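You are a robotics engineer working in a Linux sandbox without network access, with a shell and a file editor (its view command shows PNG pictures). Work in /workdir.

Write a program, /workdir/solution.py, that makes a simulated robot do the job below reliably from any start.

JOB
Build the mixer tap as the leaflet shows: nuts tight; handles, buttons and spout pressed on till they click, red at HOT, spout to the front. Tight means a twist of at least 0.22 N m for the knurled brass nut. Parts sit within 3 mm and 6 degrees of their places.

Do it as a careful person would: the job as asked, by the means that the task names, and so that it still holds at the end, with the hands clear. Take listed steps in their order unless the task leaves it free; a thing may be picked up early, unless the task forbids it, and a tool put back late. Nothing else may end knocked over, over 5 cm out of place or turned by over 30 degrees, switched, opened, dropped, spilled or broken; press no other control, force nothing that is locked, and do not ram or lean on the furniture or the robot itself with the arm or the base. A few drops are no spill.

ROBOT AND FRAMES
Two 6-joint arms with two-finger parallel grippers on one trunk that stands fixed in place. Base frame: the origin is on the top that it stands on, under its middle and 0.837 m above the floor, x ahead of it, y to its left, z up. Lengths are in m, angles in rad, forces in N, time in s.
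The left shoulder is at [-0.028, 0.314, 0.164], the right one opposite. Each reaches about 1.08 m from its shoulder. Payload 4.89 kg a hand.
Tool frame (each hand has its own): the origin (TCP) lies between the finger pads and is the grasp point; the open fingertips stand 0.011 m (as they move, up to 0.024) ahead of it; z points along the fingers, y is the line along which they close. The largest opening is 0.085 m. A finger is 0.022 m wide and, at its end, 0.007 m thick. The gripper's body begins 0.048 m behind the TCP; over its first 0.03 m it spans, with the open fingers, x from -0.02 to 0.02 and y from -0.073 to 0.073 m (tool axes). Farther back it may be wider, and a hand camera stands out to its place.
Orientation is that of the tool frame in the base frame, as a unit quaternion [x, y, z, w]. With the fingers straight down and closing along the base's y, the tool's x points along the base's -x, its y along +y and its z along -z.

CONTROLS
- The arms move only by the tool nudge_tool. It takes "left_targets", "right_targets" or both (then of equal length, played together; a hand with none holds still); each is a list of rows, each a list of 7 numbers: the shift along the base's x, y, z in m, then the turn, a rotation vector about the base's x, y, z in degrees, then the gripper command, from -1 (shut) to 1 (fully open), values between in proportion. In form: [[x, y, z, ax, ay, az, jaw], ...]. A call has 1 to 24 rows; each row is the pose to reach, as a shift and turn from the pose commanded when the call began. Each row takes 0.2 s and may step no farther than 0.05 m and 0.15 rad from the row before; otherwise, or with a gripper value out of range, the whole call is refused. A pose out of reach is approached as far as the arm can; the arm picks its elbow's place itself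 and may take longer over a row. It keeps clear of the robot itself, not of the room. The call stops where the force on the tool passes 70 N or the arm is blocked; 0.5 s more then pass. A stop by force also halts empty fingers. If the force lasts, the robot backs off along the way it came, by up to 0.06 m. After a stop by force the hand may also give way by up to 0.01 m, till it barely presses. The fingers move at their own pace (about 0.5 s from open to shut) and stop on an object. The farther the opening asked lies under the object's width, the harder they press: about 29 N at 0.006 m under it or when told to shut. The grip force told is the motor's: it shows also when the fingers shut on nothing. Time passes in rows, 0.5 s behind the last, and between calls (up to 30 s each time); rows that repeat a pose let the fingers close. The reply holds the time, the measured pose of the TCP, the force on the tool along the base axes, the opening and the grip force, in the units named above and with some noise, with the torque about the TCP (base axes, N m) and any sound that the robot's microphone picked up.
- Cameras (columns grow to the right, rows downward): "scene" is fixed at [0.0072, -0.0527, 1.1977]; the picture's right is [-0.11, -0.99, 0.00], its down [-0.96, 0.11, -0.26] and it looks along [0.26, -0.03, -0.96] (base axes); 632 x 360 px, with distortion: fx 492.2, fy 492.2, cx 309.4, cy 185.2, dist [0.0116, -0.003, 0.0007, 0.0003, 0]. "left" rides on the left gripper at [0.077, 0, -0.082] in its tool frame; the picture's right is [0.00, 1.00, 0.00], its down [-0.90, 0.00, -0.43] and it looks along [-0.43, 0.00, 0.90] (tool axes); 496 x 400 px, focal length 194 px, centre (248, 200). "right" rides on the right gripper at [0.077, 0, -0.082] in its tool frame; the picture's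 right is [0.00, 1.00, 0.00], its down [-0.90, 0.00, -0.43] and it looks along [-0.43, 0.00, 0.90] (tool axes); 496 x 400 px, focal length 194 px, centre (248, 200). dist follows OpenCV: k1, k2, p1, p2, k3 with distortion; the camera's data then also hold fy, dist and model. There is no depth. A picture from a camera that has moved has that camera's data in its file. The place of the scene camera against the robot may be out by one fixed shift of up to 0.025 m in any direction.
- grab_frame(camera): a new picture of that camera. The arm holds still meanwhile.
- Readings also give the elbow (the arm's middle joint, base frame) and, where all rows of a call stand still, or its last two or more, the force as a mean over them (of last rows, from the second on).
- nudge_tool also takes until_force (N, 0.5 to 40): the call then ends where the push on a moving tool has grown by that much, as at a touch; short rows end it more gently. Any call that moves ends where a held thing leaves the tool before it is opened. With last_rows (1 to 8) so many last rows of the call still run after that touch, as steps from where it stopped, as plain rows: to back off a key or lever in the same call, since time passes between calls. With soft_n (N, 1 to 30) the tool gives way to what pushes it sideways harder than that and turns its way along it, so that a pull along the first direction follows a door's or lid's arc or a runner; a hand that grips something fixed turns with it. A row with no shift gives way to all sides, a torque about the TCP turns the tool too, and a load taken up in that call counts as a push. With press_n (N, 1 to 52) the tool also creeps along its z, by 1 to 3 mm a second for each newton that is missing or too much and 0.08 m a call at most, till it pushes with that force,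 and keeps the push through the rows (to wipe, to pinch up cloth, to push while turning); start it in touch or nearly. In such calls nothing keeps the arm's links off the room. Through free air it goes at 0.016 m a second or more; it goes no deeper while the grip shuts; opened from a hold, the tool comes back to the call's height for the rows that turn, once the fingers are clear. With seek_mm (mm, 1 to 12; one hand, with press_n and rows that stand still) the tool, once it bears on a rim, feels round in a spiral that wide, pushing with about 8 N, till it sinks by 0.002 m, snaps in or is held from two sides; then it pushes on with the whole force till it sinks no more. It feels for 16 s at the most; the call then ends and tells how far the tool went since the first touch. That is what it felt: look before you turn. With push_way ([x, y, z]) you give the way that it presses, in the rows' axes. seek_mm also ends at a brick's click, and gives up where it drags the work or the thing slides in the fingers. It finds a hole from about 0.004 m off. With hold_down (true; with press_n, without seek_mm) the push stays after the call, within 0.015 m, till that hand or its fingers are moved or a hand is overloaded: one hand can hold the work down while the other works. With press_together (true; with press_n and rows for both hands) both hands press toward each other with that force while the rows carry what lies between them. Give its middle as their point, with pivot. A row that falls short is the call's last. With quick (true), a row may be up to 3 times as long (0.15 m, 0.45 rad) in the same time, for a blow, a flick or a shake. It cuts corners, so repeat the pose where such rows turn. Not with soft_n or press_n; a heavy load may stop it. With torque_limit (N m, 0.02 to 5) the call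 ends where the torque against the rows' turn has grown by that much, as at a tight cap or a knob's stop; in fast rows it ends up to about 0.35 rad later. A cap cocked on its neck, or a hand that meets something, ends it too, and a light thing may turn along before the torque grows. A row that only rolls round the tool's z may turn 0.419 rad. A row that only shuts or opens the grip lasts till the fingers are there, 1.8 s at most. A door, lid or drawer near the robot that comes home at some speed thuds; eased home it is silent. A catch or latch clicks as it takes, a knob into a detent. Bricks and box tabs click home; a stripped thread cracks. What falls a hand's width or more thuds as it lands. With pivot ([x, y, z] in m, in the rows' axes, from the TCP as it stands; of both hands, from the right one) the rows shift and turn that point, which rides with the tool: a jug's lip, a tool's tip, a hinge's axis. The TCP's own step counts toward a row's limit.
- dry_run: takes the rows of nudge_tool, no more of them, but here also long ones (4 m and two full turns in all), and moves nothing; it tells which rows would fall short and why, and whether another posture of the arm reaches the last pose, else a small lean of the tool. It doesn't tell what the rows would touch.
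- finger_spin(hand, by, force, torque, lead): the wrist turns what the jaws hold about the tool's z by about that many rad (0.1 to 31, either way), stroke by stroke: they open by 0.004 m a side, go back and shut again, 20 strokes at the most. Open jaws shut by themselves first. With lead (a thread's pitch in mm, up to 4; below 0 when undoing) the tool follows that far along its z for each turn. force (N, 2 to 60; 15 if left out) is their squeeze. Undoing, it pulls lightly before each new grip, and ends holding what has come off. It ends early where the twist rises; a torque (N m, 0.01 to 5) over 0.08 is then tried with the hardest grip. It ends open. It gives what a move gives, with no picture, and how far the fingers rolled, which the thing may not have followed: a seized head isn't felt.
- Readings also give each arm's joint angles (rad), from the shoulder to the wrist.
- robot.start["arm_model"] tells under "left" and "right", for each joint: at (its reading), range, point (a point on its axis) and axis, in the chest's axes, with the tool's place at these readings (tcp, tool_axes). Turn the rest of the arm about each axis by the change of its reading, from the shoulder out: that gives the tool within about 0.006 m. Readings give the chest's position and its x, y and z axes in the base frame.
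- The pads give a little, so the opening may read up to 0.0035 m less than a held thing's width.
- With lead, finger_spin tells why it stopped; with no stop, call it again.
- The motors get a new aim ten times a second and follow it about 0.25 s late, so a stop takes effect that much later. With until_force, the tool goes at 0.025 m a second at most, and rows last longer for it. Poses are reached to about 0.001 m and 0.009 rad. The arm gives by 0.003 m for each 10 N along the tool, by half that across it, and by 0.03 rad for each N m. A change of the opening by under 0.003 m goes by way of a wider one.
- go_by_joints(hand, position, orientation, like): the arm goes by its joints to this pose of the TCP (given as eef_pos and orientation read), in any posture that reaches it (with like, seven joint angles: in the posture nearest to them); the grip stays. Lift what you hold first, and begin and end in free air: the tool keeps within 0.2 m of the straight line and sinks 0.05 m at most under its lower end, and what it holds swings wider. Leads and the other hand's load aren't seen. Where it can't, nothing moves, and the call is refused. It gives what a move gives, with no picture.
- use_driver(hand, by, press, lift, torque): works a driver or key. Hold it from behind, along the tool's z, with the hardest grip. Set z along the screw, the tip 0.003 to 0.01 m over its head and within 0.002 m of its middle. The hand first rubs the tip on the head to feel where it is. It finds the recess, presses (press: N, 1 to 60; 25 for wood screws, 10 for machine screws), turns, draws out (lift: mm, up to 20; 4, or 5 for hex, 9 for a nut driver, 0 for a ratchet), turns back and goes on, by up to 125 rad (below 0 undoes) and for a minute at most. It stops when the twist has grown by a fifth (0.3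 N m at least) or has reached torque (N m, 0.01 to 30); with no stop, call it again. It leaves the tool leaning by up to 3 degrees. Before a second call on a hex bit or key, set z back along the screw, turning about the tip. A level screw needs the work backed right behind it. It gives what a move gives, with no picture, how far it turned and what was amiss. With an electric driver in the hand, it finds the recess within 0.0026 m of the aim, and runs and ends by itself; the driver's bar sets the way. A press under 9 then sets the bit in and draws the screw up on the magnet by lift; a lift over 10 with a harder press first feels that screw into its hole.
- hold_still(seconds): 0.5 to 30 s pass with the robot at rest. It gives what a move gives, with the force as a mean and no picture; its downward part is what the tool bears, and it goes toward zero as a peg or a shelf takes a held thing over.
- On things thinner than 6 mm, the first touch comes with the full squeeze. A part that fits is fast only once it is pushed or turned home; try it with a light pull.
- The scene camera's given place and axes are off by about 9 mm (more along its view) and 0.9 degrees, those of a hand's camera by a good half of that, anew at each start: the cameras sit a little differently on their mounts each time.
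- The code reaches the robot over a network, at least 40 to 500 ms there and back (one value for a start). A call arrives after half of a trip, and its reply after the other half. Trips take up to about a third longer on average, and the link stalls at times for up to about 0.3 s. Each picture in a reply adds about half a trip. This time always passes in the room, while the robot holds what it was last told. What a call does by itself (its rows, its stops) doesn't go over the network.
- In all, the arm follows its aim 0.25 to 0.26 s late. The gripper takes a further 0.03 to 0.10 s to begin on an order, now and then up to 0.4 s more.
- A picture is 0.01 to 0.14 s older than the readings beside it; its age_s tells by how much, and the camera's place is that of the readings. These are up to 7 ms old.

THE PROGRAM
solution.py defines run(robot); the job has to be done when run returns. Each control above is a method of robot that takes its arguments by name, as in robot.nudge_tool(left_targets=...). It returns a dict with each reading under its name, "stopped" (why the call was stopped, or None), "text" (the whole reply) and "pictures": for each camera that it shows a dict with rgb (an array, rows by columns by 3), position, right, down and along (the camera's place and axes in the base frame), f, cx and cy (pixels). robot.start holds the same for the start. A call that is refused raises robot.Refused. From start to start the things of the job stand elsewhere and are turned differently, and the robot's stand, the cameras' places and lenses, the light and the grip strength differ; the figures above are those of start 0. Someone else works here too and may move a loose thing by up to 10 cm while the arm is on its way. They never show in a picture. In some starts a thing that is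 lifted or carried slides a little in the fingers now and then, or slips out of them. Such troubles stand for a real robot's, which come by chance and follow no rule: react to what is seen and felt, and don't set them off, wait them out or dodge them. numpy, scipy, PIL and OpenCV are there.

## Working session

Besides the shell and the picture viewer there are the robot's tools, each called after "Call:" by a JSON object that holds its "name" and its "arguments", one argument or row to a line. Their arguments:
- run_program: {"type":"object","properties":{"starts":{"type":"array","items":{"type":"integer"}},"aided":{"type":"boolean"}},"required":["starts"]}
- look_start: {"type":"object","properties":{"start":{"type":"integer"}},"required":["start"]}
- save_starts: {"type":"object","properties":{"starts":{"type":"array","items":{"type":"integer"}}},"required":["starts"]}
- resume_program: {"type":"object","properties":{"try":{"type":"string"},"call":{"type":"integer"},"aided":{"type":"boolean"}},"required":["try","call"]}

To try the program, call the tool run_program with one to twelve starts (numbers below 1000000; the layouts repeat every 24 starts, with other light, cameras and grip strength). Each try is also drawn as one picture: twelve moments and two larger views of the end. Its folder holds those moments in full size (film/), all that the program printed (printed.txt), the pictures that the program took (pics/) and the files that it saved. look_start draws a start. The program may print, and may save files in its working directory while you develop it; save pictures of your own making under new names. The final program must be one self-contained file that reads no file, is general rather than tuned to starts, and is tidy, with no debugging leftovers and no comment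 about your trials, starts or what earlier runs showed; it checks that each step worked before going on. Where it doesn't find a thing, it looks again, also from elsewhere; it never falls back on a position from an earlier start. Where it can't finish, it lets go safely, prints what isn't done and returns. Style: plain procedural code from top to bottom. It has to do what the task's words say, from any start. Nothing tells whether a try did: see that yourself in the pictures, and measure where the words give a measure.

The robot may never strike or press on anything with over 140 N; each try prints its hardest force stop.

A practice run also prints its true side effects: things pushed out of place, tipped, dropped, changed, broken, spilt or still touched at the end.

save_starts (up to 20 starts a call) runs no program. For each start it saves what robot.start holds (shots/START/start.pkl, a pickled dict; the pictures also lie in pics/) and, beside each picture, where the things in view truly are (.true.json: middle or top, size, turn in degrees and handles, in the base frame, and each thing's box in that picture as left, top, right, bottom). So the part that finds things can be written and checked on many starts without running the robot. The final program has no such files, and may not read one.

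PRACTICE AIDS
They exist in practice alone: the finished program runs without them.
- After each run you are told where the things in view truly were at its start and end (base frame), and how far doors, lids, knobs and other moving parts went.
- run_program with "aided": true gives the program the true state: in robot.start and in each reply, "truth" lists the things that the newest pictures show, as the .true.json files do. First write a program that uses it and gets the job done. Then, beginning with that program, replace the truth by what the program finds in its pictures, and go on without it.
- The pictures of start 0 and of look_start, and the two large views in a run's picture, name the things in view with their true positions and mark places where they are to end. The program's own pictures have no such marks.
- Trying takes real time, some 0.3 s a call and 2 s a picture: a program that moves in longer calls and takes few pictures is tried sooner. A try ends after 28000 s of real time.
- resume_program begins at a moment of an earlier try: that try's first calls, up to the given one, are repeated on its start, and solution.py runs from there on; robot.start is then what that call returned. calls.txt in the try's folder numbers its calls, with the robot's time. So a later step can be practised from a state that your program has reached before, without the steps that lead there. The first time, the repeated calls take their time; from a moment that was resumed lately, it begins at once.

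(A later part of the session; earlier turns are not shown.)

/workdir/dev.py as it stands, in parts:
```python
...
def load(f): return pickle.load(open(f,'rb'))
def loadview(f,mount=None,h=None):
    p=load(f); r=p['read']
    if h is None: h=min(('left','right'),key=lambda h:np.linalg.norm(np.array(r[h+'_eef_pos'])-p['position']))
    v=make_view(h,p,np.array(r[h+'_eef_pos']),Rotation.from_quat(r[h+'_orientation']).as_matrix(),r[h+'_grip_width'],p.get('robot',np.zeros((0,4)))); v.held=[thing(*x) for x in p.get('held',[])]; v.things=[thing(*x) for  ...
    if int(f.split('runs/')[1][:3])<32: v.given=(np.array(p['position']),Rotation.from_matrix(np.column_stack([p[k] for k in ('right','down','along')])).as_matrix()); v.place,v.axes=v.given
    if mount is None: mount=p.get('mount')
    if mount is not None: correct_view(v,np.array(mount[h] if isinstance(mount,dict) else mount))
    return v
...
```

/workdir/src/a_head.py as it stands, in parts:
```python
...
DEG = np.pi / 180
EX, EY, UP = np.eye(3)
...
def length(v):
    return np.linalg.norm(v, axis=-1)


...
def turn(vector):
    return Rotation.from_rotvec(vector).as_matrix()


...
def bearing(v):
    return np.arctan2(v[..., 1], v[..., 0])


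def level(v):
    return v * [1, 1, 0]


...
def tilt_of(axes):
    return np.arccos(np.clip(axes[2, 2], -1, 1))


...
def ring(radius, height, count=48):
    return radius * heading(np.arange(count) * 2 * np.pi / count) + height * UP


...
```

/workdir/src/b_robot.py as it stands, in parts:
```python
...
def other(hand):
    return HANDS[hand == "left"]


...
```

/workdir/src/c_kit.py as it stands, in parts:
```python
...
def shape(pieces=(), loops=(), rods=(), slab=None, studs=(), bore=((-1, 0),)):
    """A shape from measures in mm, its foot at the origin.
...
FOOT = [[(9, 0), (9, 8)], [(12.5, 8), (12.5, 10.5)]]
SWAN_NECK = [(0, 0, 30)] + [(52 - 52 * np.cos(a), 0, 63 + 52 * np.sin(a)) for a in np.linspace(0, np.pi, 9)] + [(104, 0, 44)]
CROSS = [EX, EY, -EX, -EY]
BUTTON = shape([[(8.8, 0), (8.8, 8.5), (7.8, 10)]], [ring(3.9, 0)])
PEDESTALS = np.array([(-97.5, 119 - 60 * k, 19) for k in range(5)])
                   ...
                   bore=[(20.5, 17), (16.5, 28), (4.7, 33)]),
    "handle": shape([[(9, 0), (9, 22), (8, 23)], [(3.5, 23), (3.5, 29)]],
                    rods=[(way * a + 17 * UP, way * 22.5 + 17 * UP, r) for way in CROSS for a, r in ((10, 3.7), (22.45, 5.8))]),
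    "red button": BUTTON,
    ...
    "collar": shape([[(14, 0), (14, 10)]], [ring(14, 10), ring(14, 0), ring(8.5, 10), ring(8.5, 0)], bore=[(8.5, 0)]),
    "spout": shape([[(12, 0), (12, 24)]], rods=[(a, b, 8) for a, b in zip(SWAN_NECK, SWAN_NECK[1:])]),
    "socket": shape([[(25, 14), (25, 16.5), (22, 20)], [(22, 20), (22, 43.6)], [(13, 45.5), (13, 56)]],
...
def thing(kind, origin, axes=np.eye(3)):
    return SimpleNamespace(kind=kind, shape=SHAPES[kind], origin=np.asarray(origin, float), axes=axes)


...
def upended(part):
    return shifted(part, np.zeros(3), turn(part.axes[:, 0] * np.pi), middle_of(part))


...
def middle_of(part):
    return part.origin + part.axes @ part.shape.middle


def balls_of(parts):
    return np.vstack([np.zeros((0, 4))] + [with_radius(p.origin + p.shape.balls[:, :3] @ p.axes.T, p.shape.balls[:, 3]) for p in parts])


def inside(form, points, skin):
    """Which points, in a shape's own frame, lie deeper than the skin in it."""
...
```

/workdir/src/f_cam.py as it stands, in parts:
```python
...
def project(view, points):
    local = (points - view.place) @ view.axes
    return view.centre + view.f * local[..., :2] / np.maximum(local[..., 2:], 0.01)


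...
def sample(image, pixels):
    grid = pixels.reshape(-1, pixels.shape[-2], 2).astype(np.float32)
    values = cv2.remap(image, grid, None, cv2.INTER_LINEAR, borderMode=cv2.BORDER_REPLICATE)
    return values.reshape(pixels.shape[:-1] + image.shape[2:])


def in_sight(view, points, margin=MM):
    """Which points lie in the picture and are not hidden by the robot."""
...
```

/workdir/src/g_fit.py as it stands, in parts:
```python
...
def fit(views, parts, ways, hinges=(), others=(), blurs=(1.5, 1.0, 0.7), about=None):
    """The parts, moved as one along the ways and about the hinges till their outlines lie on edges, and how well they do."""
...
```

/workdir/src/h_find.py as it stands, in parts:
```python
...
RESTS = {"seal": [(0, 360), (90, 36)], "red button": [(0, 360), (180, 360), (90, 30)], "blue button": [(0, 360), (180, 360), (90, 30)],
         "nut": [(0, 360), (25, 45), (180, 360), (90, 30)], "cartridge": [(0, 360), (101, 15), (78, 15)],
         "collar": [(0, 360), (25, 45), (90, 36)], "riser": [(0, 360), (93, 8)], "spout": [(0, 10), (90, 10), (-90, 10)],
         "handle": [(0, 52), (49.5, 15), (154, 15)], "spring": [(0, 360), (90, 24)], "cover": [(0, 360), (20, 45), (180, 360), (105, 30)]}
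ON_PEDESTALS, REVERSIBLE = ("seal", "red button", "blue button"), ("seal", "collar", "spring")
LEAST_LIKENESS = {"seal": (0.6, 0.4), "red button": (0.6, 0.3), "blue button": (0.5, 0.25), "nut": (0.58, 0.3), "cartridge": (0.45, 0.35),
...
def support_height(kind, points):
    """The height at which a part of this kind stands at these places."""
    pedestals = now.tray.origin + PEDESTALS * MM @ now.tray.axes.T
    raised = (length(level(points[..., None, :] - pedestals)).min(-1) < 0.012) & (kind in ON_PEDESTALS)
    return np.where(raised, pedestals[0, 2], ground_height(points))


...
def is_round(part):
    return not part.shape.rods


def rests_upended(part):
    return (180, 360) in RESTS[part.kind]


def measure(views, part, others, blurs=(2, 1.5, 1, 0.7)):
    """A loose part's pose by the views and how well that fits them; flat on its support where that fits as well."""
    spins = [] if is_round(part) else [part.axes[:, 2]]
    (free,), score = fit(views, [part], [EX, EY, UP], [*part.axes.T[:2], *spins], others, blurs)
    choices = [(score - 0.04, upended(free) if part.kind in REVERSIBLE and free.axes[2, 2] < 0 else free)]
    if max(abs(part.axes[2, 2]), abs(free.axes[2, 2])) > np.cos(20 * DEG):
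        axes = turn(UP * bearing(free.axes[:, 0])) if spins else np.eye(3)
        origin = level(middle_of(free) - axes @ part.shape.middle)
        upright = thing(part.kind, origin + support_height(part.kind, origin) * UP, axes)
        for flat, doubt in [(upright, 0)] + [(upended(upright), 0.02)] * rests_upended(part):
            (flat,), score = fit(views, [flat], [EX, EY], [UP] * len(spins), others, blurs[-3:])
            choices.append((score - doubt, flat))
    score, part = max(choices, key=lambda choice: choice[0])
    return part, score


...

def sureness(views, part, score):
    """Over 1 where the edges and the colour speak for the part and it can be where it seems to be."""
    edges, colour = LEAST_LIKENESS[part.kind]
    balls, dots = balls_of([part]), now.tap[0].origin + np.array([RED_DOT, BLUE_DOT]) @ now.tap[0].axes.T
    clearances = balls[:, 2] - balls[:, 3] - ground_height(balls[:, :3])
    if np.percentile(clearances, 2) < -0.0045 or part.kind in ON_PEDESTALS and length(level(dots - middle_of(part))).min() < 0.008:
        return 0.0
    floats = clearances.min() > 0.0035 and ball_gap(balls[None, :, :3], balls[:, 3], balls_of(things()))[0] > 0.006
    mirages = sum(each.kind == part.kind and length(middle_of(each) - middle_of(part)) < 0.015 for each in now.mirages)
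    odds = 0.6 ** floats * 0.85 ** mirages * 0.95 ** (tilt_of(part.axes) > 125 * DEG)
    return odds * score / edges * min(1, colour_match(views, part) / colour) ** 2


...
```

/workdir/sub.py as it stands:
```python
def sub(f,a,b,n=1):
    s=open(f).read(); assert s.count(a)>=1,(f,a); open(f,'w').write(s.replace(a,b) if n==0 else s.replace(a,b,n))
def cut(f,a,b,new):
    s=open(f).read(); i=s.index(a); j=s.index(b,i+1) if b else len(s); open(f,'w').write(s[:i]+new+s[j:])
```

View /workdir/v/a.png

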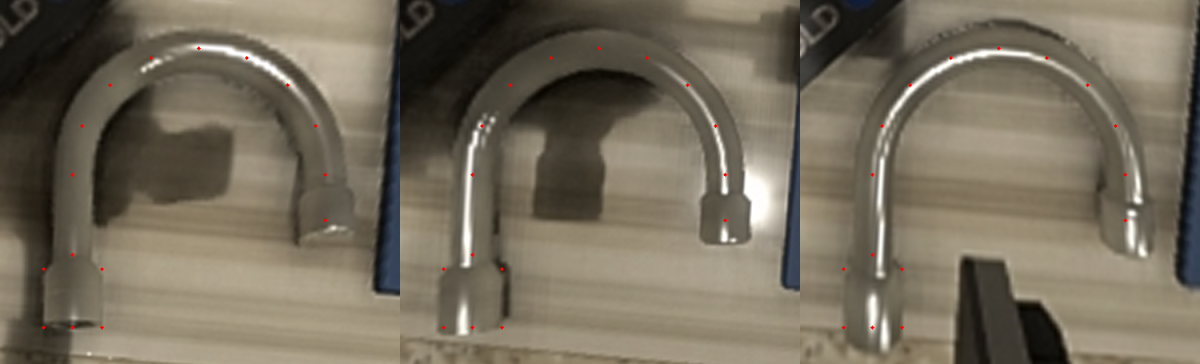

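```bash
cd /workdir && python3 - <<'E'
from sub import *
sub('src/c_kit.py','''    "handle": shape([[(9, 0), (9, 22), (8, 23)], [(3.5, 23), (3.5, 29)]],
                    rods=''','''    "handle": shape([[(9, 0), (9, 22), (8, 23)], [(3.5, 23), (3.5, 29)]], [ring(8.9, 0), ring(4.6, 0)],
                    rods=''')
sub('src/c_kit.py','''rods=[(a, b, 8) for a, b in zip(SWAN_NECK, SWAN_NECK[1:])]),''','''[ring(10, z) + 104 * EX for z in (35, 54)],
                   [(a, b, 8) for a, b in zip(SWAN_NECK, SWAN_NECK[1:])] + [((104, 0, 41), (104, 0, 50), 10)]),''')
sub('src/c_kit.py','''for a in np.linspace(0, np.pi, 9)] + [(104, 0, 44)]''','''for a in np.linspace(0, np.pi, 9)] + [(104, 0, 56)]''')
sub('src/c_kit.py','[ring(3.9, 0)])','[ring(4.3, 0)])')
sub('src/h_find.py','(101, 15), (78, 15)','(101.5, 15), (77.5, 15)')
sub('src/h_find.py','(90, 10), (-90, 10)','(92, 10), (-92, 10)')
sub('src/h_find.py','(154, 15)','(153, 15)')
cut('src/h_find.py','def measure(','def sureness(','''def shows_hole(views, button):
    """Whether the hole in a button's foot shows on its top, darker than the rim."""
    top = middle_of(button) + 0.005 * UP
    shades = [sample(view.planes, project(view, top + np.array([ring(0.0025, 0, 12), ring(0.0064, 0, 12)])))[..., 0].mean(1)
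              for view in views if in_sight(view, top + ring(0.007, 0, 6)).all()]
    return bool(shades) and np.mean(np.diff(shades)) > HOLE_SHADE


def right_way_up(views, part, others, blurs):
    """A part that lies flat, fitted the way up that the views speak for, and how well it fits."""
    hinges = [UP] * (not is_round(part))
    fits = [fit(views, [guess], [EX, EY], hinges, others, blurs) for guess in [part] + [upended(part)] * rests_upended(part)]
    if part.shape is BUTTON:
        other_way = shows_hole(views, fits[0][0][0]) == (part.axes[2, 2] > 0)
    else:
        other_way = fits[-1][1] > fits[0][1] + 0.022
    (part,), score = fits[-1 if other_way else 0]
    return part, score


def measure(views, part, others, blurs=(2, 1.5, 1, 0.7)):
    """A loose part's pose by the views and how well that fits them; at rest on its support where that fits as well."""
    spins, choices = [] if is_round(part) else [part.axes[:, 2]], []
    if 45 * DEG < tilt_of(part.axes) < 160 * DEG:
        (part,), score = fit(views, [part], [EX, EY], [UP], others, (3, *blurs))
        choices.append((score, part))
    (free,), score = fit(views, [part], [EX, EY, UP], [*part.axes.T[:2], *spins], others, blurs)
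    choices.append((score - 0.04, upended(free) if part.kind in REVERSIBLE and free.axes[2, 2] < 0 else free))
    if max(abs(part.axes[2, 2]), abs(free.axes[2, 2])) > np.cos(20 * DEG):
        axes = turn(UP * bearing(free.axes[:, 0])) if spins else np.eye(3)
        origin = level(middle_of(free) - axes @ part.shape.middle)
        upright = thing(part.kind, origin + support_height(part.kind, origin) * UP, axes)
        choices.append(right_way_up(views, upright, others, blurs[-3:])[::-1])
    score, part = max(choices, key=lambda choice: choice[0])
    return part, score


def overlap(part, others):
    """Whether the part would reach into any of the others."""
    points = balls_of([part])[:, :3]
    points = np.vstack([points, (points + middle_of(part)) / 2])
    return any(inside(other.shape, (points - other.origin) @ other.axes, 0.0015).mean() > 0.04
               or other.kind == part.kind and length(middle_of(other) - middle_of(part)) < 0.016 for other in others)


''')
sub('src/h_find.py','ON_PEDESTALS, REVERSIBLE =','HOLE_SHADE = 0.12\nON_PEDESTALS, REVERSIBLE =')
E
cat > t63.py <<'E'
# hole shade of buttons: upright against upended
from rest import *
up,dn=[],[]
for d in sorted(glob.glob('runs/03[57]_start*')):
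    for f in sorted(glob.glob(d+'/s[0-9]*.pkl'))[::1 if '336' in d or '358' in d else 6]:
        P=load(f); T=[t for t in P['truth'] or [] if 'button' in t['name'] and t['centre'][2]<0.03 and (t['tilt']<3 or t['tilt']>177)]
        if not T or not P.get('tint'): continue
        v=loadview(f)
        for t in T:
            top=np.array(t['centre'])+0.005*UP; dist=length(top-v.place)
            if dist<0.3 and in_sight(v,top+ring(0.007,0,6)).all():
                b=thing(t['name'],top-0.01*UP); (b,),sc=fit([v],[b],[EX,EY]); top=b.origin+0.01*UP
                if sc<0.5: continue
                s=sample(v.planes, project(v, top + np.array([ring(0.0025, 0, 12), ring(0.0064, 0, 12)])))[..., 0].mean(1)
                (up if t['tilt']<3 else dn).append((s[1]-s[0],t['name'][0]))
for c in 'rb':
    u=np.array([x for x,k in up if k==c]); print(c,'up',len(u),np.percentile(u,[0,5,50,95,99,100]).round(2),'down',np.round(sorted(x for x,k in dn if k==c),2))
E
timeout 500 python3 t63.py; cat t55.py | head -30
```

```text
r up 75 [-0.4  -0.24  0.08  0.13  0.15  0.17] down [0.51 0.71 0.77 0.82 0.86]
b up 20 [-0.13 -0.07  0.02  0.07  0.1   0.1 ] down []
# replay the look-rounds of a run with the present code:  python3 t55.py run start t [nviews]
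from rest import *
def rounds(run,start):
    L=logof(run,start); out=[]
    for i,l in enumerate(L):
        m=re.match(r'\[\d+ (\d+)s\] LOOK ROUND \[(.*)\]',l)
        if m:
            vs=[]
            for x in L[i+1:]:
                if '   view' in x: vs.append(x.split()[-1])
                elif '    . ' not in x and 'TROUBLE' not in x: break
            if vs: out.append((int(m.group(1)),np.array(m.group(2).split(),float)*MM,vs,[y for y in L[:i] if 'TROUBLE' in y or 'SET DOWN' in y][-1].split(']')[1][:40]))
    return out
def terr(p,vs):
    T=[t for v in vs for t in v.truth or [] if KIND.get(t['name'],t['name'])==p.kind]
    if not T: return 'no truth'
    t=min(T,key=lambda t:length(middle_of(p)-t['centre'])); return 'err %.1f tilt %d/%d'%(length(middle_of(p)-t['centre'])/MM,tilt_of(p.axes)/DEG,t['tilt'])
if __name__=='__main__':
  run=sys.argv[2]; starts=[int(d.split('start')[1]) for d in sorted(glob.glob(f'runs/{run}_*'))]
  for k in eval(sys.argv[1]):
    seen=set()
    for t,place,names,why in rounds(run,starts[k]):
        if 'slipped' not in why and 'SET DOWN' not in why and 'not where' not in why: continue
        vs=restore(f'runs/{run}_start{starts[k]}/{names[-1]}.pkl',len(names)); before=list(now.loose); miss=[x for x in RESTS if missing(x)]
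        h=take_stock(vs,1.15,place); new=[p for p in now.loose if not any(p is q for q in before)]
        near=[p for p in new if p.kind in miss or length(level(middle_of(p)-place))<0.03]
        print(starts[k],t,why[1:14],len(vs),[(p.kind,terr(p,vs),'%.2f'%sureness(vs,p,measure(vs,p,without(things(),p))[1])) for p in near],'MISSING' if any(map(missing,RESTS)) else '',[(p.kind,terr(p,vs)) for p in h if missing(p.kind)],[(x,truths(vs,x)) for x in RESTS if missing(x)],flush=True)
```

```bash
cd /workdir && wc -l src/*.py && cat src/a_head.py src/b_robot.py src/c_kit.py
```

```text
   87 src/a_head.py
  141 src/b_robot.py
   91 src/c_kit.py
   75 src/d_room.py
  220 src/e_move.py
  125 src/f_cam.py
  100 src/g_fit.py
  295 src/h_find.py
  117 src/i_look.py
  234 src/j_grip.py
  384 src/k_steps.py
   67 src/z_run.py
 1936 total
"""Builds the two-handle mixer tap in the order of its leaflet."""
import itertools
import re
from types import SimpleNamespace

import cv2
import numpy as np
from scipy.ndimage import maximum_filter
from scipy.optimize import least_squares
from scipy.spatial.distance import cdist
from scipy.spatial.transform import Rotation

MM = 0.001
DEG = np.pi / 180
EX, EY, UP = np.eye(3)
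HANDS = ("left", "right")
now = SimpleNamespace()  # what the program knows of the robot and of the things round it


class Trouble(Exception):
    """A step did not work; it may be tried again."""


def length(v):
    return np.linalg.norm(v, axis=-1)


def unit(v):
    return v / (length(v)[..., None] + 1e-12)


def dot(a, b):
    return (a * b).sum(-1)


def wrap(angle, period=2 * np.pi):
    return (angle + period / 2) % period - period / 2


def turn(vector):
    return Rotation.from_rotvec(vector).as_matrix()


def turn_between(start, end):
    return Rotation.from_matrix(end @ start.T).as_rotvec()


def heading(angle):
    return np.stack([np.cos(angle), np.sin(angle), 0.0 * angle], -1)


def bearing(v):
    return np.arctan2(v[..., 1], v[..., 0])


def level(v):
    return v * [1, 1, 0]


def frame_about(axis):
    """Axes with this z and a level y."""
    hinge = np.cross(UP, axis)
    hinge = unit(hinge) if length(hinge) > 1e-6 else EY
    return np.column_stack([np.cross(hinge, axis), hinge, axis])


def tilt_of(axes):
    return np.arccos(np.clip(axes[2, 2], -1, 1))


def pointing(yaw, lean=0.0):
    """Tool axes: fingers down, leaning toward the yaw; the camera is on the far side from it."""
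    ahead, lean = heading(np.asarray(yaw, float)), np.asarray(lean, float)[..., None]
    x, z = -ahead * np.cos(lean) - UP * np.sin(lean), ahead * np.sin(lean) - UP * np.cos(lean)
    return np.stack([x, np.cross(z, x), z], -1)


def ring(radius, height, count=48):
    return radius * heading(np.arange(count) * 2 * np.pi / count) + height * UP


def spread(corners, step):
    """Points on the line through the corners, at most a step apart."""
    corners = np.asarray(corners, float)
    legs = [np.linspace(a, b, int(np.ceil(length(b - a) / step)), endpoint=False) for a, b in zip(corners, corners[1:])]
    return np.vstack(legs + [corners[-1:]])


# ---------------------------------------------------------------- the robot's build

SIDE = {"left": -1, "right": 1}
UPPER_ARM, FOREARM, WRIST_OUT, WRIST_ACROSS, HAND_LENGTH = 0.425, 0.392, 0.1, 0.134, 0.242
JOINT_LOW, JOINT_HIGH = np.array([[-2.94, -1.6, 0.35, -1.1, 0.35, -3.0], [2.94, 1.9, 2.73, 4.7, 2.8, 3.0]])
FULL_OPENING = 0.085
PAD_HALF_WIDTH = 0.011


def other(hand):
    return HANDS[hand == "left"]


def arm_base(hand):
    return np.array([0.06, -0.42 * SIDE[hand], 0.164])


def arm_chain(hand, joints):
    """The places of an arm's joints, from its foot to the TCP, and the tool's axes."""
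    side, (swing, shoulder, elbow, wrist, bend, roll) = SIDE[hand], np.moveaxis(joints, -1, 0)[..., None]
    ahead = heading(side * swing[..., 0])
    across = side * np.cross(UP, ahead)
    slope = shoulder + elbow - wrist
    out, below = np.cos(slope) * ahead - np.sin(slope) * UP, -np.sin(slope) * ahead - np.cos(slope) * UP
    z = np.sin(bend) * below + np.cos(bend) * across
    x = -np.cos(roll) * out - side * np.sin(roll) * np.cross(z, out)
    links = [arm_base(hand) + 0 * ahead, 0.138 * across, UPPER_ARM * (np.sin(shoulder) * ahead + np.cos(shoulder) * UP),
             -0.131 * across, FOREARM * (np.sin(shoulder + elbow) * ahead + np.cos(shoulder + elbow) * UP),
             0.127 * across, WRIST_OUT * out, HAND_LENGTH * z]
    return np.cumsum(np.stack(links, -2), -2), np.stack([x, np.cross(z, x), z], -1)


def tool_pose(hand, joints):
    chain, tool = arm_chain(hand, joints)
    return chain[..., -1, :], tool


def joints_for(hand, tcp, tool):
    """Joint angles, elbow up, for these tool poses; not a number where the arm can't take the pose."""
    side, z = SIDE[hand], tool[..., 2]
    wrist = tcp - HAND_LENGTH * z - arm_base(hand)
    with np.errstate(invalid="ignore"):
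        swing = wrap(bearing(wrist) - side * np.arcsin(WRIST_ACROSS / length(level(wrist))))
        ahead = heading(swing)
        across = side * np.cross(UP, ahead)
        below = unit(z - dot(z, across)[..., None] * across)
        out = side * np.cross(below, across)
        reach = wrist - WRIST_OUT * out
        far, high = dot(reach, ahead), reach[..., 2]
        elbow = np.arccos((far ** 2 + high ** 2 - UPPER_ARM ** 2 - FOREARM ** 2) / (2 * UPPER_ARM * FOREARM))
    shoulder = np.arctan2(far, high) - np.arctan2(FOREARM * np.sin(elbow), UPPER_ARM + FOREARM * np.cos(elbow))
    slope = np.arctan2(-out[..., 2], dot(out, ahead))
    roll = np.arctan2(-side * dot(tool[..., 0], np.cross(z, out)), -dot(tool[..., 0], out))
    joints = np.stack([side * swing, shoulder, elbow, wrap(shoulder + elbow - slope - 1.8) + 1.8,
                       np.arctan2(dot(z, below), dot(z, across)), roll + 0 * swing], -1)
    return np.where(((joints > JOINT_LOW) & (joints < JOINT_HIGH)).all(-1, keepdims=True), joints, np.nan)


def tip_reach(width):
    """How far the fingertips stand ahead of the TCP at this opening."""
    return 0.024 - 0.0565 + np.sqrt(0.0565 ** 2 - (width / 2 - 0.0065) ** 2)


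def hand_boxes(width):
    """Low and high corners, in the tool frame, of boxes round the hand's +y half: six of the gripper, three behind."""
    half, tip = width / 2 / MM, tip_reach(width) / MM
    boxes = np.array([(-11, 11, half, half + 7, tip - 38, tip), (-10, 10, half + 7, half + 13, tip - 42, tip - 6),
                      (-14, 14, half, half + 22, tip - 52, tip - 39), (-18, 18, half * 0.8, half + 33, tip - 66, tip - 46),
                      (-19, 19, half * 0.4, min(half + 45, 73), -95, tip - 66), (-20, 20, 0, 30, -100, -49),
                      (-58, -32, 0, 18, -122, -79), (60, 102, 0, 17, -117, -80), (36, 70, 0, 8, -122, -99)]) * MM
    return boxes[:, 0::2], boxes[:, 1::2]


def hand_corners(width):
    low, high = hand_boxes(width)
    corners = np.concatenate([low + (high - low) * pick for pick in itertools.product((0, 0.5, 1), (0, 1), (0, 1))])
    return np.concatenate([corners, corners * [1, -1, 1]])


# Balls along the arm: the link of the chain, how far along it, the radius.
ARM_BALLS = np.array([(link, along, radius) for link, first, last, count, radius in
                      [(0, 0, 1.15, 4, 0.064), (1, 0.12, 1, 9, 0.058), (2, -0.15, 1, 3, 0.06), (3, 0.12, 1, 9, 0.046),
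                       (4, -0.1, 1.1, 4, 0.046), (5, -0.2, 1.1, 4, 0.046), (6, -0.05, 0.52, 6, 0.042)]
                      for along in np.linspace(first, last, count)])
INNER_ARM, WRIST = ARM_BALLS[:, 0] < 2, ARM_BALLS[:, 0] > 3


def arm_balls(chain):
    link = ARM_BALLS[:, 0].astype(int)
    return chain[..., link, :] + ARM_BALLS[:, 1:2] * (chain[..., link + 1, :] - chain[..., link, :])


def with_radius(points, radius):
    return np.concatenate([points, np.broadcast_to(radius, points.shape[:-1])[..., None]], -1)


def trunk_balls():
    """The arms' feet and the camera's pole between them, as rows of x, y, z and radius."""
    feet = [(*arm_base(hand)[:2], z, r) for hand in HANDS for z, r in ((0, 0.088), (0.035, 0.086), (0.07, 0.08), (0.115, 0.078))]
    pole = [(0.02, 0, z, 0.072) for z in (0.01, 0.05, 0.09)] + [(-0.025, 0, z, 0.02) for z in np.arange(0.15, 0.7, 0.025)]
    return np.array(feet + pole)


def gap_to_boxes(points, low, high):
    """Distances from points (..., 3) to boxes; below zero inside."""
    beyond = np.maximum(low - points[..., None, :], points[..., None, :] - high)
    return length(np.maximum(beyond, 0)) + np.minimum(beyond.max(-1), 0)


def hand_gap(tcp, tool, width, balls):
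    """For each tool pose, the least distance from the hand's boxes to the balls (x, y, z, radius)."""
    local = np.einsum("nmi,nij->nmj", balls[..., :3] - tcp[:, None], tool)
    local[..., 1] = abs(local[..., 1])
    pose, ball = np.nonzero(length(local - [0.02, 0, -0.055]) - balls[..., 3] < 0.135)
    low, high = hand_boxes(width)
    gaps = np.full(len(tcp), 0.03)
    radii = np.broadcast_to(balls[..., 3], local.shape[:2])[pose, ball]
    np.minimum.at(gaps, pose, gap_to_boxes(local[pose, ball], low, high).min(-1, initial=1) - radii)
    return gaps


def ball_gap(centres, radii, balls):
    """For each set of centres (n, m, 3), the least distance from its balls to the other balls."""
    if not len(balls):
        return np.ones(len(centres))
    gaps = (cdist(centres.reshape(-1, 3), balls[:, :3]) - balls[:, 3]).min(1)
    return (gaps.reshape(centres.shape[:2]) - radii).min(1)


def robot_gap(hand, joints, width, other_joints):
    """For each posture, the room to spare between the arm and itself, the trunk and the other arm."""
    chain, tool = arm_chain(hand, joints)
    balls, radii = arm_balls(chain), ARM_BALLS[:, 2]
    other_chain, other_tool = arm_chain(other(hand), other_joints)
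    other_hand = other_chain[-1] + hand_corners(FULL_OPENING)[::2] @ other_tool.T
    fixed = np.vstack([trunk_balls(), with_radius(arm_balls(other_chain), radii + 0.016), with_radius(other_hand, 0.03)])
    folded = length(balls[:, WRIST, None] - balls[:, None, INNER_ARM]) - radii[WRIST, None] - radii[INNER_ARM] - 0.02
    outer = ARM_BALLS[:, 0] > 1
    return np.min([ball_gap(balls[:, outer], radii[outer], fixed), folded.min((1, 2)), hand_gap(chain[:, -1], tool, width, fixed) - 0.01,
                   hand_gap(chain[:, -1], tool, width, with_radius(balls, radii + 0.022)[:, ~WRIST])], 0)


# ---------------------------------------------------------------- the kit

def shape(pieces=(), loops=(), rods=(), slab=None, studs=(), bore=((-1, 0),)):
    """A shape from measures in mm, its foot at the origin.

    pieces: convex round bodies as (radius, height) from below; loops: further edges that show; rods: (end, end, radius);
    slab: half length, half width and height of a flat base; studs: (x, y, radius, top) of what stands on it;
    bore: its hollow as (radius, height) from below.
    """
    balls = [with_radius(ring(r, z, int(r + 3)), 0.0) for piece in pieces for r, z in spread(piece, 8)]
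    balls += [with_radius(spread([a, b], r), r) for a, b, r in rods]
    balls += [with_radius(ring(r, z, int(r + 3)) + [x, y, 0], 0.0) for x, y, r, top in studs for z in np.arange(top, 12, -8)]
    if slab:
        rim = np.array([(1, 1, 1), (-1, 1, 1), (-1, -1, 1), (1, -1, 1), (1, 1, 1)]) * slab
        loops, balls = [spread(rim, 10)[:-1], *loops], balls + [with_radius(spread(rim, 6), 0.0)]
    balls = np.vstack(balls) * MM
    low, high = (balls[:, :3] - balls[:, 3:]).min(0), (balls[:, :3] + balls[:, 3:]).max(0)
    return SimpleNamespace(pieces=[np.array(piece) * MM for piece in pieces], loops=[loop * MM for loop in loops],
                           rods=[(np.array(a) * MM, np.array(b) * MM, r * MM) for a, b, r in rods], slab=slab and np.array(slab) * MM,
                           bore=np.array(bore) * MM, balls=balls, middle=(low + high) / 2, height=high[2],
                           size=(length(balls[:, :3] - (low + high) / 2) + balls[:, 3]).max())


FOOT = [[(9, 0), (9, 8)], [(12.5, 8), (12.5, 10.5)]]
SWAN_NECK = [(0, 0, 30)] + [(52 - 52 * np.cos(a), 0, 63 + 52 * np.sin(a)) for a in np.linspace(0, np.pi, 9)] + [(104, 0, 56)]
CROSS = [EX, EY, -EX, -EY]
BUTTON = shape([[(8.8, 0), (8.8, 8.5), (7.8, 10)]], [ring(4.3, 0)])
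PEDESTALS = np.array([(-97.5, 119 - 60 * k, 19) for k in range(5)])
SHAPES = {
    "seal": shape([[(8.6, 0), (9, 0.6), (9, 5.4), (8.6, 6)]], [ring(3.8, 6), ring(3.8, 0)]),
    "riser": shape(FOOT + [[(7.5, 10.5), (7.5, 102)]], [ring(7.5, 102)]),
    "cartridge": shape(FOOT + [[(8.9, 10.5), (8.9, 26), (8.3, 26.6)], [(3.9, 26.6), (3.9, 52), (3.2, 52.6)]]),
    "nut": shape([[(18, 0), (18, 14.3), (17.3, 15)]], [ring(17.7, 14.7), ring(10, 15), ring(10, 12), ring(13.7, 0), ring(17.7, 0)],
                 bore=[(13.7, 11.9), (9.8, 12)]),
    "cover": shape([[(22, 0), (22, 17), (21, 23), (18, 28), (13, 32.5), (8, 34)]], [ring(4.7, 34), ring(21.5, 0)],
                   bore=[(20.5, 17), (16.5, 28), (4.7, 33)]),
    "handle": shape([[(9, 0), (9, 22), (8, 23)], [(3.5, 23), (3.5, 29)]], [ring(8.9, 0), ring(4.6, 0)],
                    rods=[(way * a + 17 * UP, way * 22.5 + 17 * UP, r) for way in CROSS for a, r in ((10, 3.7), (22.45, 5.8))]),
    "red button": BUTTON,
    "blue button": BUTTON,
    "spring": shape([[(12, 0), (12, 60)]], [ring(9, 60), ring(9, 0)]),
    "collar": shape([[(14, 0), (14, 10)]], [ring(14, 10), ring(14, 0), ring(8.5, 10), ring(8.5, 0)], bore=[(8.5, 0)]),
    "spout": shape([[(12, 0), (12, 24)]], [ring(10, z) + 104 * EX for z in (35, 54)],
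                   [(a, b, 8) for a, b in zip(SWAN_NECK, SWAN_NECK[1:])] + [((104, 0, 41), (104, 0, 50), 10)]),
    "socket": shape([[(25, 14), (25, 16.5), (22, 20)], [(22, 20), (22, 43.6)], [(13, 45.5), (13, 56)]],
                    [ring(22, 43.6), ring(13, 56), ring(10.3, 56)]),
    "plate": shape(slab=(120, 55, 12), loops=[ring(8.5, 12) + [x, -38, 0] for x in (-90, 90)],
                   rods=[((18 * k, 0, 28), (58 * k, 0, 28), 12) for k in (-1, 1)]),
    "tray": shape(slab=(128.5, 149, 10), studs=[(x, y, r, top + pin) for x, y, top in PEDESTALS for r, pin in ((6, 0), (3, 6))]
                  + [(97.5, y, 13, 16) for y in (123, 73, 24)] + [(32.5, y, 15, 13) for y in (114, 38)] + [(32.5, y, 3.5, 26) for y in (-36, -115)]
                  + [(-32.5, y, 10, 13) for y in (118, 56, -7, -64)] + [(-32.5, -123, 8, 28), (97.5, -28, 7, 30), (97.5, -132, 8, 44)]),
}
SOCKET_SPACING, RED_DOT, BLUE_DOT = 0.076, np.array([-0.09, -0.038, 0]), np.array([0.09, -0.038, 0])


def thing(kind, origin, axes=np.eye(3)):
    return SimpleNamespace(kind=kind, shape=SHAPES[kind], origin=np.asarray(origin, float), axes=axes)


def shifted(part, shift, spin=np.eye(3), pivot=np.zeros(3)):
    return thing(part.kind, pivot + shift + spin @ (part.origin - pivot), spin @ part.axes)


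def upended(part):
    return shifted(part, np.zeros(3), turn(part.axes[:, 0] * np.pi), middle_of(part))


def without(parts, part):
    return [each for each in parts if each is not part]


def middle_of(part):
    return part.origin + part.axes @ part.shape.middle


def balls_of(parts):
    return np.vstack([np.zeros((0, 4))] + [with_radius(p.origin + p.shape.balls[:, :3] @ p.axes.T, p.shape.balls[:, 3]) for p in parts])


def inside(form, points, skin):
    """Which points, in a shape's own frame, lie deeper than the skin in it."""
    radii, found = np.hypot(points[..., 0], points[..., 1]), np.zeros(points.shape[:-1], bool)
    for piece in form.pieces:
        found |= radii < np.interp(points[..., 2], piece[:, 1], piece[:, 0], left=0, right=0) - skin
    found &= radii > np.interp(points[..., 2], form.bore[:, 1], form.bore[:, 0]) + skin
    for a, b, radius in form.rods:
        along = np.clip((points - a) @ (b - a) / dot(b - a, b - a), 0, 1)
        found |= length(points - a - along[..., None] * (b - a)) < radius - skin
    return found
```

```bash
cd /workdir && cat src/d_room.py src/e_move.py
```

```text
# ---------------------------------------------------------------- room to move

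# Space that the arms keep out of, as low and high corners: wall, wall cupboards, the sink's side and its tap, the counter's end.
KEEP_OUT = np.array([[(0.68, -2, -1), (2, 2, 2)], [(0.36, -2, 0.64), (2, 2, 2)], [(0, 0.6, -1), (2, 2, 2)],
                     [(0.48, 0.2, -1), (2, 0.5, 0.4)], [(-0.15, -2, -1), (2, -0.77, 0.26)], [(-0.15, -2, -1), (0.06, -0.6, 0.14)]])
LEAFLET_LEAN, LEAFLET_LENGTH, LEAFLET_WIDTH = 36 * DEG, 0.328, 0.42
TRAVEL_FLOOR, CARRY_FLOOR, TRAVEL_GAP = 0.062, 0.008, 0.018


def things():
    return [now.tray] * bool(now.tray) + now.tap + now.loose


def travel_floor():
    """The height that a hand travels over: above the small parts, but low with a load; and above any part whose place is not known."""
    return max([CARRY_FLOOR if now.load else TRAVEL_FLOOR] + [SHAPES[kind].height + 0.025 for kind in RESTS if missing(kind)])


def leaflet_block(foot, width):
    return foot, turn(EY * LEAFLET_LEAN), np.array([-0.004, -width / 2, 0]), np.array([0.2, width / 2, LEAFLET_LENGTH])


def room_gap(points):
    """Distances from points to the room's fittings and the leaflet."""
    foot, axes, low, high = now.leaflet
    return np.minimum(gap_to_boxes(points, KEEP_OUT[:, 0], KEEP_OUT[:, 1]).min(-1),
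                      gap_to_boxes((points - foot) @ axes, low[None], high[None])[..., 0])


def ground_gap(points, parts):
    """Distances from points to the counter and the slabs on it. Height is well known, so it counts threefold."""
    stretch = np.array([1, 1, 3])
    gaps = [3 * points[..., 2]]
    for part in parts:
        if part.shape.slab is not None:
            high = part.shape.slab[None] * stretch
            gaps.append(gap_to_boxes((points - part.origin) @ part.axes * stretch, -high, high)[..., 0])
    return np.min(gaps, 0)


def carried(tcp, tool, points):
    return tcp[:, None] + np.einsum("nij,mj->nmi", tool, points)


def balls_near(parts, places, reach):
    balls = balls_of(parts)
    return balls[((balls[:, :3] > places.min(0) - reach) & (balls[:, :3] < places.max(0) + reach)).all(1)]


def scene_gap(hand, joints, width, parts):
    """For each posture, how near the hand and the arm come to these things and the room."""
    chain, tool = arm_chain(hand, joints)
    tcp, outer = chain[:, -1], ARM_BALLS[:, 0] > 0
    corners, arm, radii = carried(tcp, tool, hand_corners(width)), arm_balls(chain)[:, outer], ARM_BALLS[outer, 2]
    return np.min([hand_gap(tcp, tool, width, balls_near(parts, tcp, 0.17)), ground_gap(corners, parts).min(1),
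                   room_gap(corners[:, ::2]).min(1), (np.minimum(room_gap(arm), arm[..., 2] - 0.015) - radii).min(1),
                   ball_gap(arm[:, -14:], radii[-14:] + 0.005, balls_of(parts)[::9])], 0)


def travel_gap(hand, joints):
    """As scene_gap for the hand with its load, kept over the travel floor; -1 where it meets the robot."""
    width = max(now.jaw[hand], width_of(hand))
    tcp, tool = tool_pose(hand, joints)
    gaps, lowest = scene_gap(hand, joints, width, things()), carried(tcp, tool, hand_corners(width))[..., 2].min(1)
    if now.load:
        balls = balls_of([now.load])
        balls = balls[::1 + len(balls) // 45]
        load = carried(tcp, tool, balls[:, :3])
        gaps = np.min([gaps, ball_gap(load, balls[:, 3], balls_near(things(), tcp, 0.17)), (room_gap(load) - balls[:, 3]).min(1),
                       ball_gap(load, balls[:, 3], trunk_balls())], 0)
        lowest = np.minimum(lowest, load[..., 2].min(1))
    free = robot_gap(hand, joints, width, joints_of(other(hand))) > -0.004
    return np.where(free, np.minimum(gaps, lowest - travel_floor()), -1)


# ---------------------------------------------------------------- moving

PARKED = {"left": joints_for("left", np.array([0.27, 0.33, 0.28]), pointing(-90 * DEG)),
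          "right": np.array([-2.9, 0.1, 1.5, 1.6, np.pi / 2, 0])}
GIVE = 0.0003  # how far the arm yields to a newton along the tool
DOWN = [0, 0, -1]


def call(name, **arguments):
    try:
        reply = getattr(now.robot, name)(**arguments)
    except now.robot.Refused as refusal:
        raise Trouble(f"the robot refused a move: {refusal}")
    if "left_eef_pos" in reply:
        now.reading = reply
    for sound in re.findall("snap|click|pop", str(reply.get("heard"))):
        now.clicked = sound != "pop"
    return reply


def pose_of(hand):
    return np.array(now.reading[hand + "_eef_pos"]), Rotation.from_quat(now.reading[hand + "_orientation"]).as_matrix()


def joints_of(hand):
    return np.delete(now.reading[hand + "_joint angles"], 2)


def width_of(hand):
    return float(np.clip(now.reading[hand + "_grip_width"], 0, FULL_OPENING))


def held_part(hand):
    tcp, tool = pose_of(hand)
    return shifted(now.load, tcp, tool)


def rows_for(hand, path):
    start, axes = now.aim[hand]
    jaw = now.jaw[hand] / FULL_OPENING * 2 - 1
    return {hand + "_targets": [np.concatenate([tcp - start, turn_between(axes, tool) / DEG, [jaw]]).tolist() for tcp, tool in path]}


def force_on(hand):
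    return np.array(now.reading[hand + "_wrist_force"])


def toward(start, end, share):
    return start[0] + (end[0] - start[0]) * share, turn(turn_between(start[1], end[1]) * share) @ start[1]


def aim_after(hand, path, arrived, options):
    """The pose that the robot now aims at. It isn't told, so in free air the reckoning is drawn toward the readings."""
    (tcp, tool), force = pose_of(hand), force_on(hand)
    if "press_n" in options:
        return level(path[-1][0]) + (tcp - GIVE * force) * UP, path[-1][1]
    if arrived:
        share = 0.35 if length(tcp - path[-1][0]) < 0.0018 else 0.7
        return toward(path[-1], (tcp, tool), share * (length(force) < 2.5 and "torque_limit" not in options))
    if "until_force" in options:
        way = path[-1][0] - now.aim[hand][0]
        return toward(now.aim[hand], path[-1], dot(tcp - now.aim[hand][0], way) / (dot(way, way) + 1e-12))
    return tcp, tool


def play(hand, path, **options):
    """Takes the tool through these poses. Tells whether it came to the last one."""
    while path:
        near = list(itertools.takewhile(lambda pose: length(turn_between(now.aim[hand][1], pose[1])) < 2.15, path[:24]))
        reply = call("nudge_tool", **rows_for(hand, near), **options)
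        tcp, tool = pose_of(hand)
        arrived = not reply["stopped"] and length(tcp - near[-1][0]) < 0.006 and length(turn_between(tool, near[-1][1])) < 0.06
        now.aim[hand] = aim_after(hand, near, arrived, options)
        if now.load and (width_of(hand) < 0.004 or "left the tool" in str(reply["stopped"])):
            now.load, now.lost_at = None, level(tcp)
            raise Trouble("a part slipped out of the fingers")
        if not arrived:
            return False
        path = path[len(near):]
    return True


def straight(hand, tcp, tool=None, step=0.04, **options):
    start = now.aim[hand]
    end = tcp, start[1] if tool is None else tool
    count = max(1, int(np.ceil(max(length(tcp - start[0]) / step, length(turn_between(start[1], end[1])) / 0.12))))
    return play(hand, [toward(start, end, k / count) for k in range(1, count + 1)], **options)


def stay(hand, rows=1, **options):
    return play(hand, [now.aim[hand]] * rows, **options)


def press(hand, push):
    stay(hand, 6, press_n=float(push), push_way=DOWN)


def ease_off(hand):
    """Shifts the aim till the hand bears on nothing."""
    straight(hand, now.aim[hand][0] + GIVE * force_on(hand) * [0.5, 0.5, 1])


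def set_jaw(hand, width):
    now.jaw[hand] = min(width, FULL_OPENING)
    stay(hand, 2)


def between(hand, stops, step, turn_step):
    """Postures from stop to stop, evenly by the joints, with the tool going no more than a step each time."""
    postures = [stops[0]]
    for start, end in zip(stops, stops[1:]):
        tcp, tool = tool_pose(hand, np.linspace(start, end, 9))
        turns = Rotation.from_matrix(tool[1:] @ tool[:-1].transpose(0, 2, 1)).magnitude()
        count = int(np.ceil(8 * max(length(np.diff(tcp, axis=0)).max() / step, turns.max() / turn_step) - 0.02))
        postures += list(np.linspace(start, end, count + 1)[1:])
    return np.array(postures)


def lowest_clear(hand, tcp, tool):
    """The lowest place, at or over this one, from which the hand can travel; else the one with the most room."""
    places = tcp + np.arange(0, 0.24, 0.008)[:, None] * UP
    postures = joints_for(hand, places, np.broadcast_to(tool, (len(places), 3, 3)))
    postures = postures[np.cumsum(np.isnan(postures[:, 0])) == 0]
    return places[np.minimum(travel_gap(hand, postures), TRAVEL_GAP).argmax()] if len(postures) else tcp


def at_height(hand, joints, height):
    tcp, tool = tool_pose(hand, joints)
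    moved = joints_for(hand, level(tcp) + max(height, tcp[2]) * UP, tool)
    return joints if np.isnan(moved[0]) else moved


def low_ways(hand, start, goal, needed):
    """Ways from the start to the goal that rise only where something asks for it, the lowest first."""
    tcps, tools = tool_pose(hand, between(hand, [start, goal], 0.024, 0.11))
    bow, ways = np.sin(np.linspace(0, np.pi, len(tcps)))[:, None] * unit(np.cross(UP, tcps[-1] - tcps[0])), []
    for bulge in (0, 0.05, -0.05):
        places, low = level(tcps) + bulge * bow + tcps[[0, -1], 2].min() * UP, np.ones(len(tcps), bool)
        while low.any() and places[:, 2].max() < 0.4:
            postures = joints_for(hand, places[low], tools[low])
            low[low] = np.isnan(postures[:, 0]) | (travel_gap(hand, np.nan_to_num(postures)) < needed + 0.002)
            places[low, 2] += 0.01
        places[:, 2] = (places[:, 2] - np.maximum(cdist(level(places), level(places)) - 0.03, 0)).max(1)
        postures = joints_for(hand, places, tools)
        if not low.any() and (abs(np.diff(postures, axis=0)) < 0.6).all():
            ways.append((places[:, 2].mean() + 0.1 * abs(bulge), [start, *postures, goal]))
    return [stops for _, stops in sorted(ways, key=lambda way: way[0])]


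def high_ways(hand, start, goal):
    """Ways from the start to the goal, each at one height: straight ones from low to high, then roundabout ones."""
    least, chance = min(tool_pose(hand, joints)[0][2] for joints in (start, goal)), np.random.default_rng(0)
    tries = [(least + 0.025 * k, 0) for k in range(11)]
    tries += [(chance.uniform(least, 0.34), chance.normal(0, [0.2, 0.15, 0.2, 0.2, 0.1, 0.6])) for _ in range(110)]
    for height, aside in tries:
        ends = [at_height(hand, joints, height) for joints in (start, goal)]
        middle = at_height(hand, np.clip((ends[0] + ends[1]) / 2 + aside, JOINT_LOW + 0.01, JOINT_HIGH - 0.01), height)
        yield [start, ends[0], middle, ends[1], goal]


def route(hand, start, goal):
    """Postures to pass on a clear way from the start to the goal. A load is carried low, so that it would not fall far."""
    needed = min(TRAVEL_GAP, *travel_gap(hand, np.array([start, goal]))) - 0.003
    for stops in itertools.chain(low_ways(hand, start, goal, needed) if now.load else [], high_ways(hand, start, goal)):
        if all(travel_gap(hand, between(hand, stops, step, step * 9)).min() >= needed for step in (0.05, 0.013)):
            return stops
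    raise Trouble(f"there is no clear way for the {hand} arm")


def lift_clear(hand):
    tcp, tool = now.aim[hand]
    top = lowest_clear(hand, tcp, tool)
    if top[2] > tcp[2]:
        straight(hand, top, step=0.025)


def travel(hand, goal):
    lift_clear(hand)
    start = joints_for(hand, *now.aim[hand])
    stops = route(hand, joints_of(hand) if np.isnan(start[0]) else start, goal)
    if not play(hand, list(zip(*tool_pose(hand, between(hand, stops, 0.036 if now.load else 0.044, 0.12)[1:])))):
        raise Trouble(f"the {hand} arm was held up on its way")


def go(hand, tcp, tool):
    """Takes the hand to this pose, or as near over it as it can travel."""
    if now.busy != hand:
        park(other(hand))
        now.busy = hand
    top = lowest_clear(hand, tcp, tool)
    goal = joints_for(hand, top, tool)
    if np.isnan(goal[0]):
        raise Trouble(f"the {hand} arm does not reach that far")
    travel(hand, goal)


def home_in(hand, tcp, tool):
    """Aims at a pose close by again and again, till the hand rests in it as nearly as the arm's play allows."""
    for _ in range(4):
        play(hand, [(tcp, tool)] * 2)
        if length((pose_of(hand)[0] - tcp) * [1, 1, 0.4]) < 0.0005:
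            return


def come_down(hand, tcp, tool):
    """Lowers the hand to this pose, feeling for things in the way."""
    for above in (0.009, 0):
        if not straight(hand, tcp + above * UP, tool, step=0.004, until_force=5):
            raise Trouble("something is in the way of the hand")
    home_in(hand, tcp, tool)


def park(hand):
    goal = PARKED[hand].copy()
    if hand == "right":
        goal[5] = np.clip(joints_of(hand)[5], -2.5, 2.5)
    if abs(joints_of(hand) - goal).max() > 0.1:
        travel(hand, goal)
```

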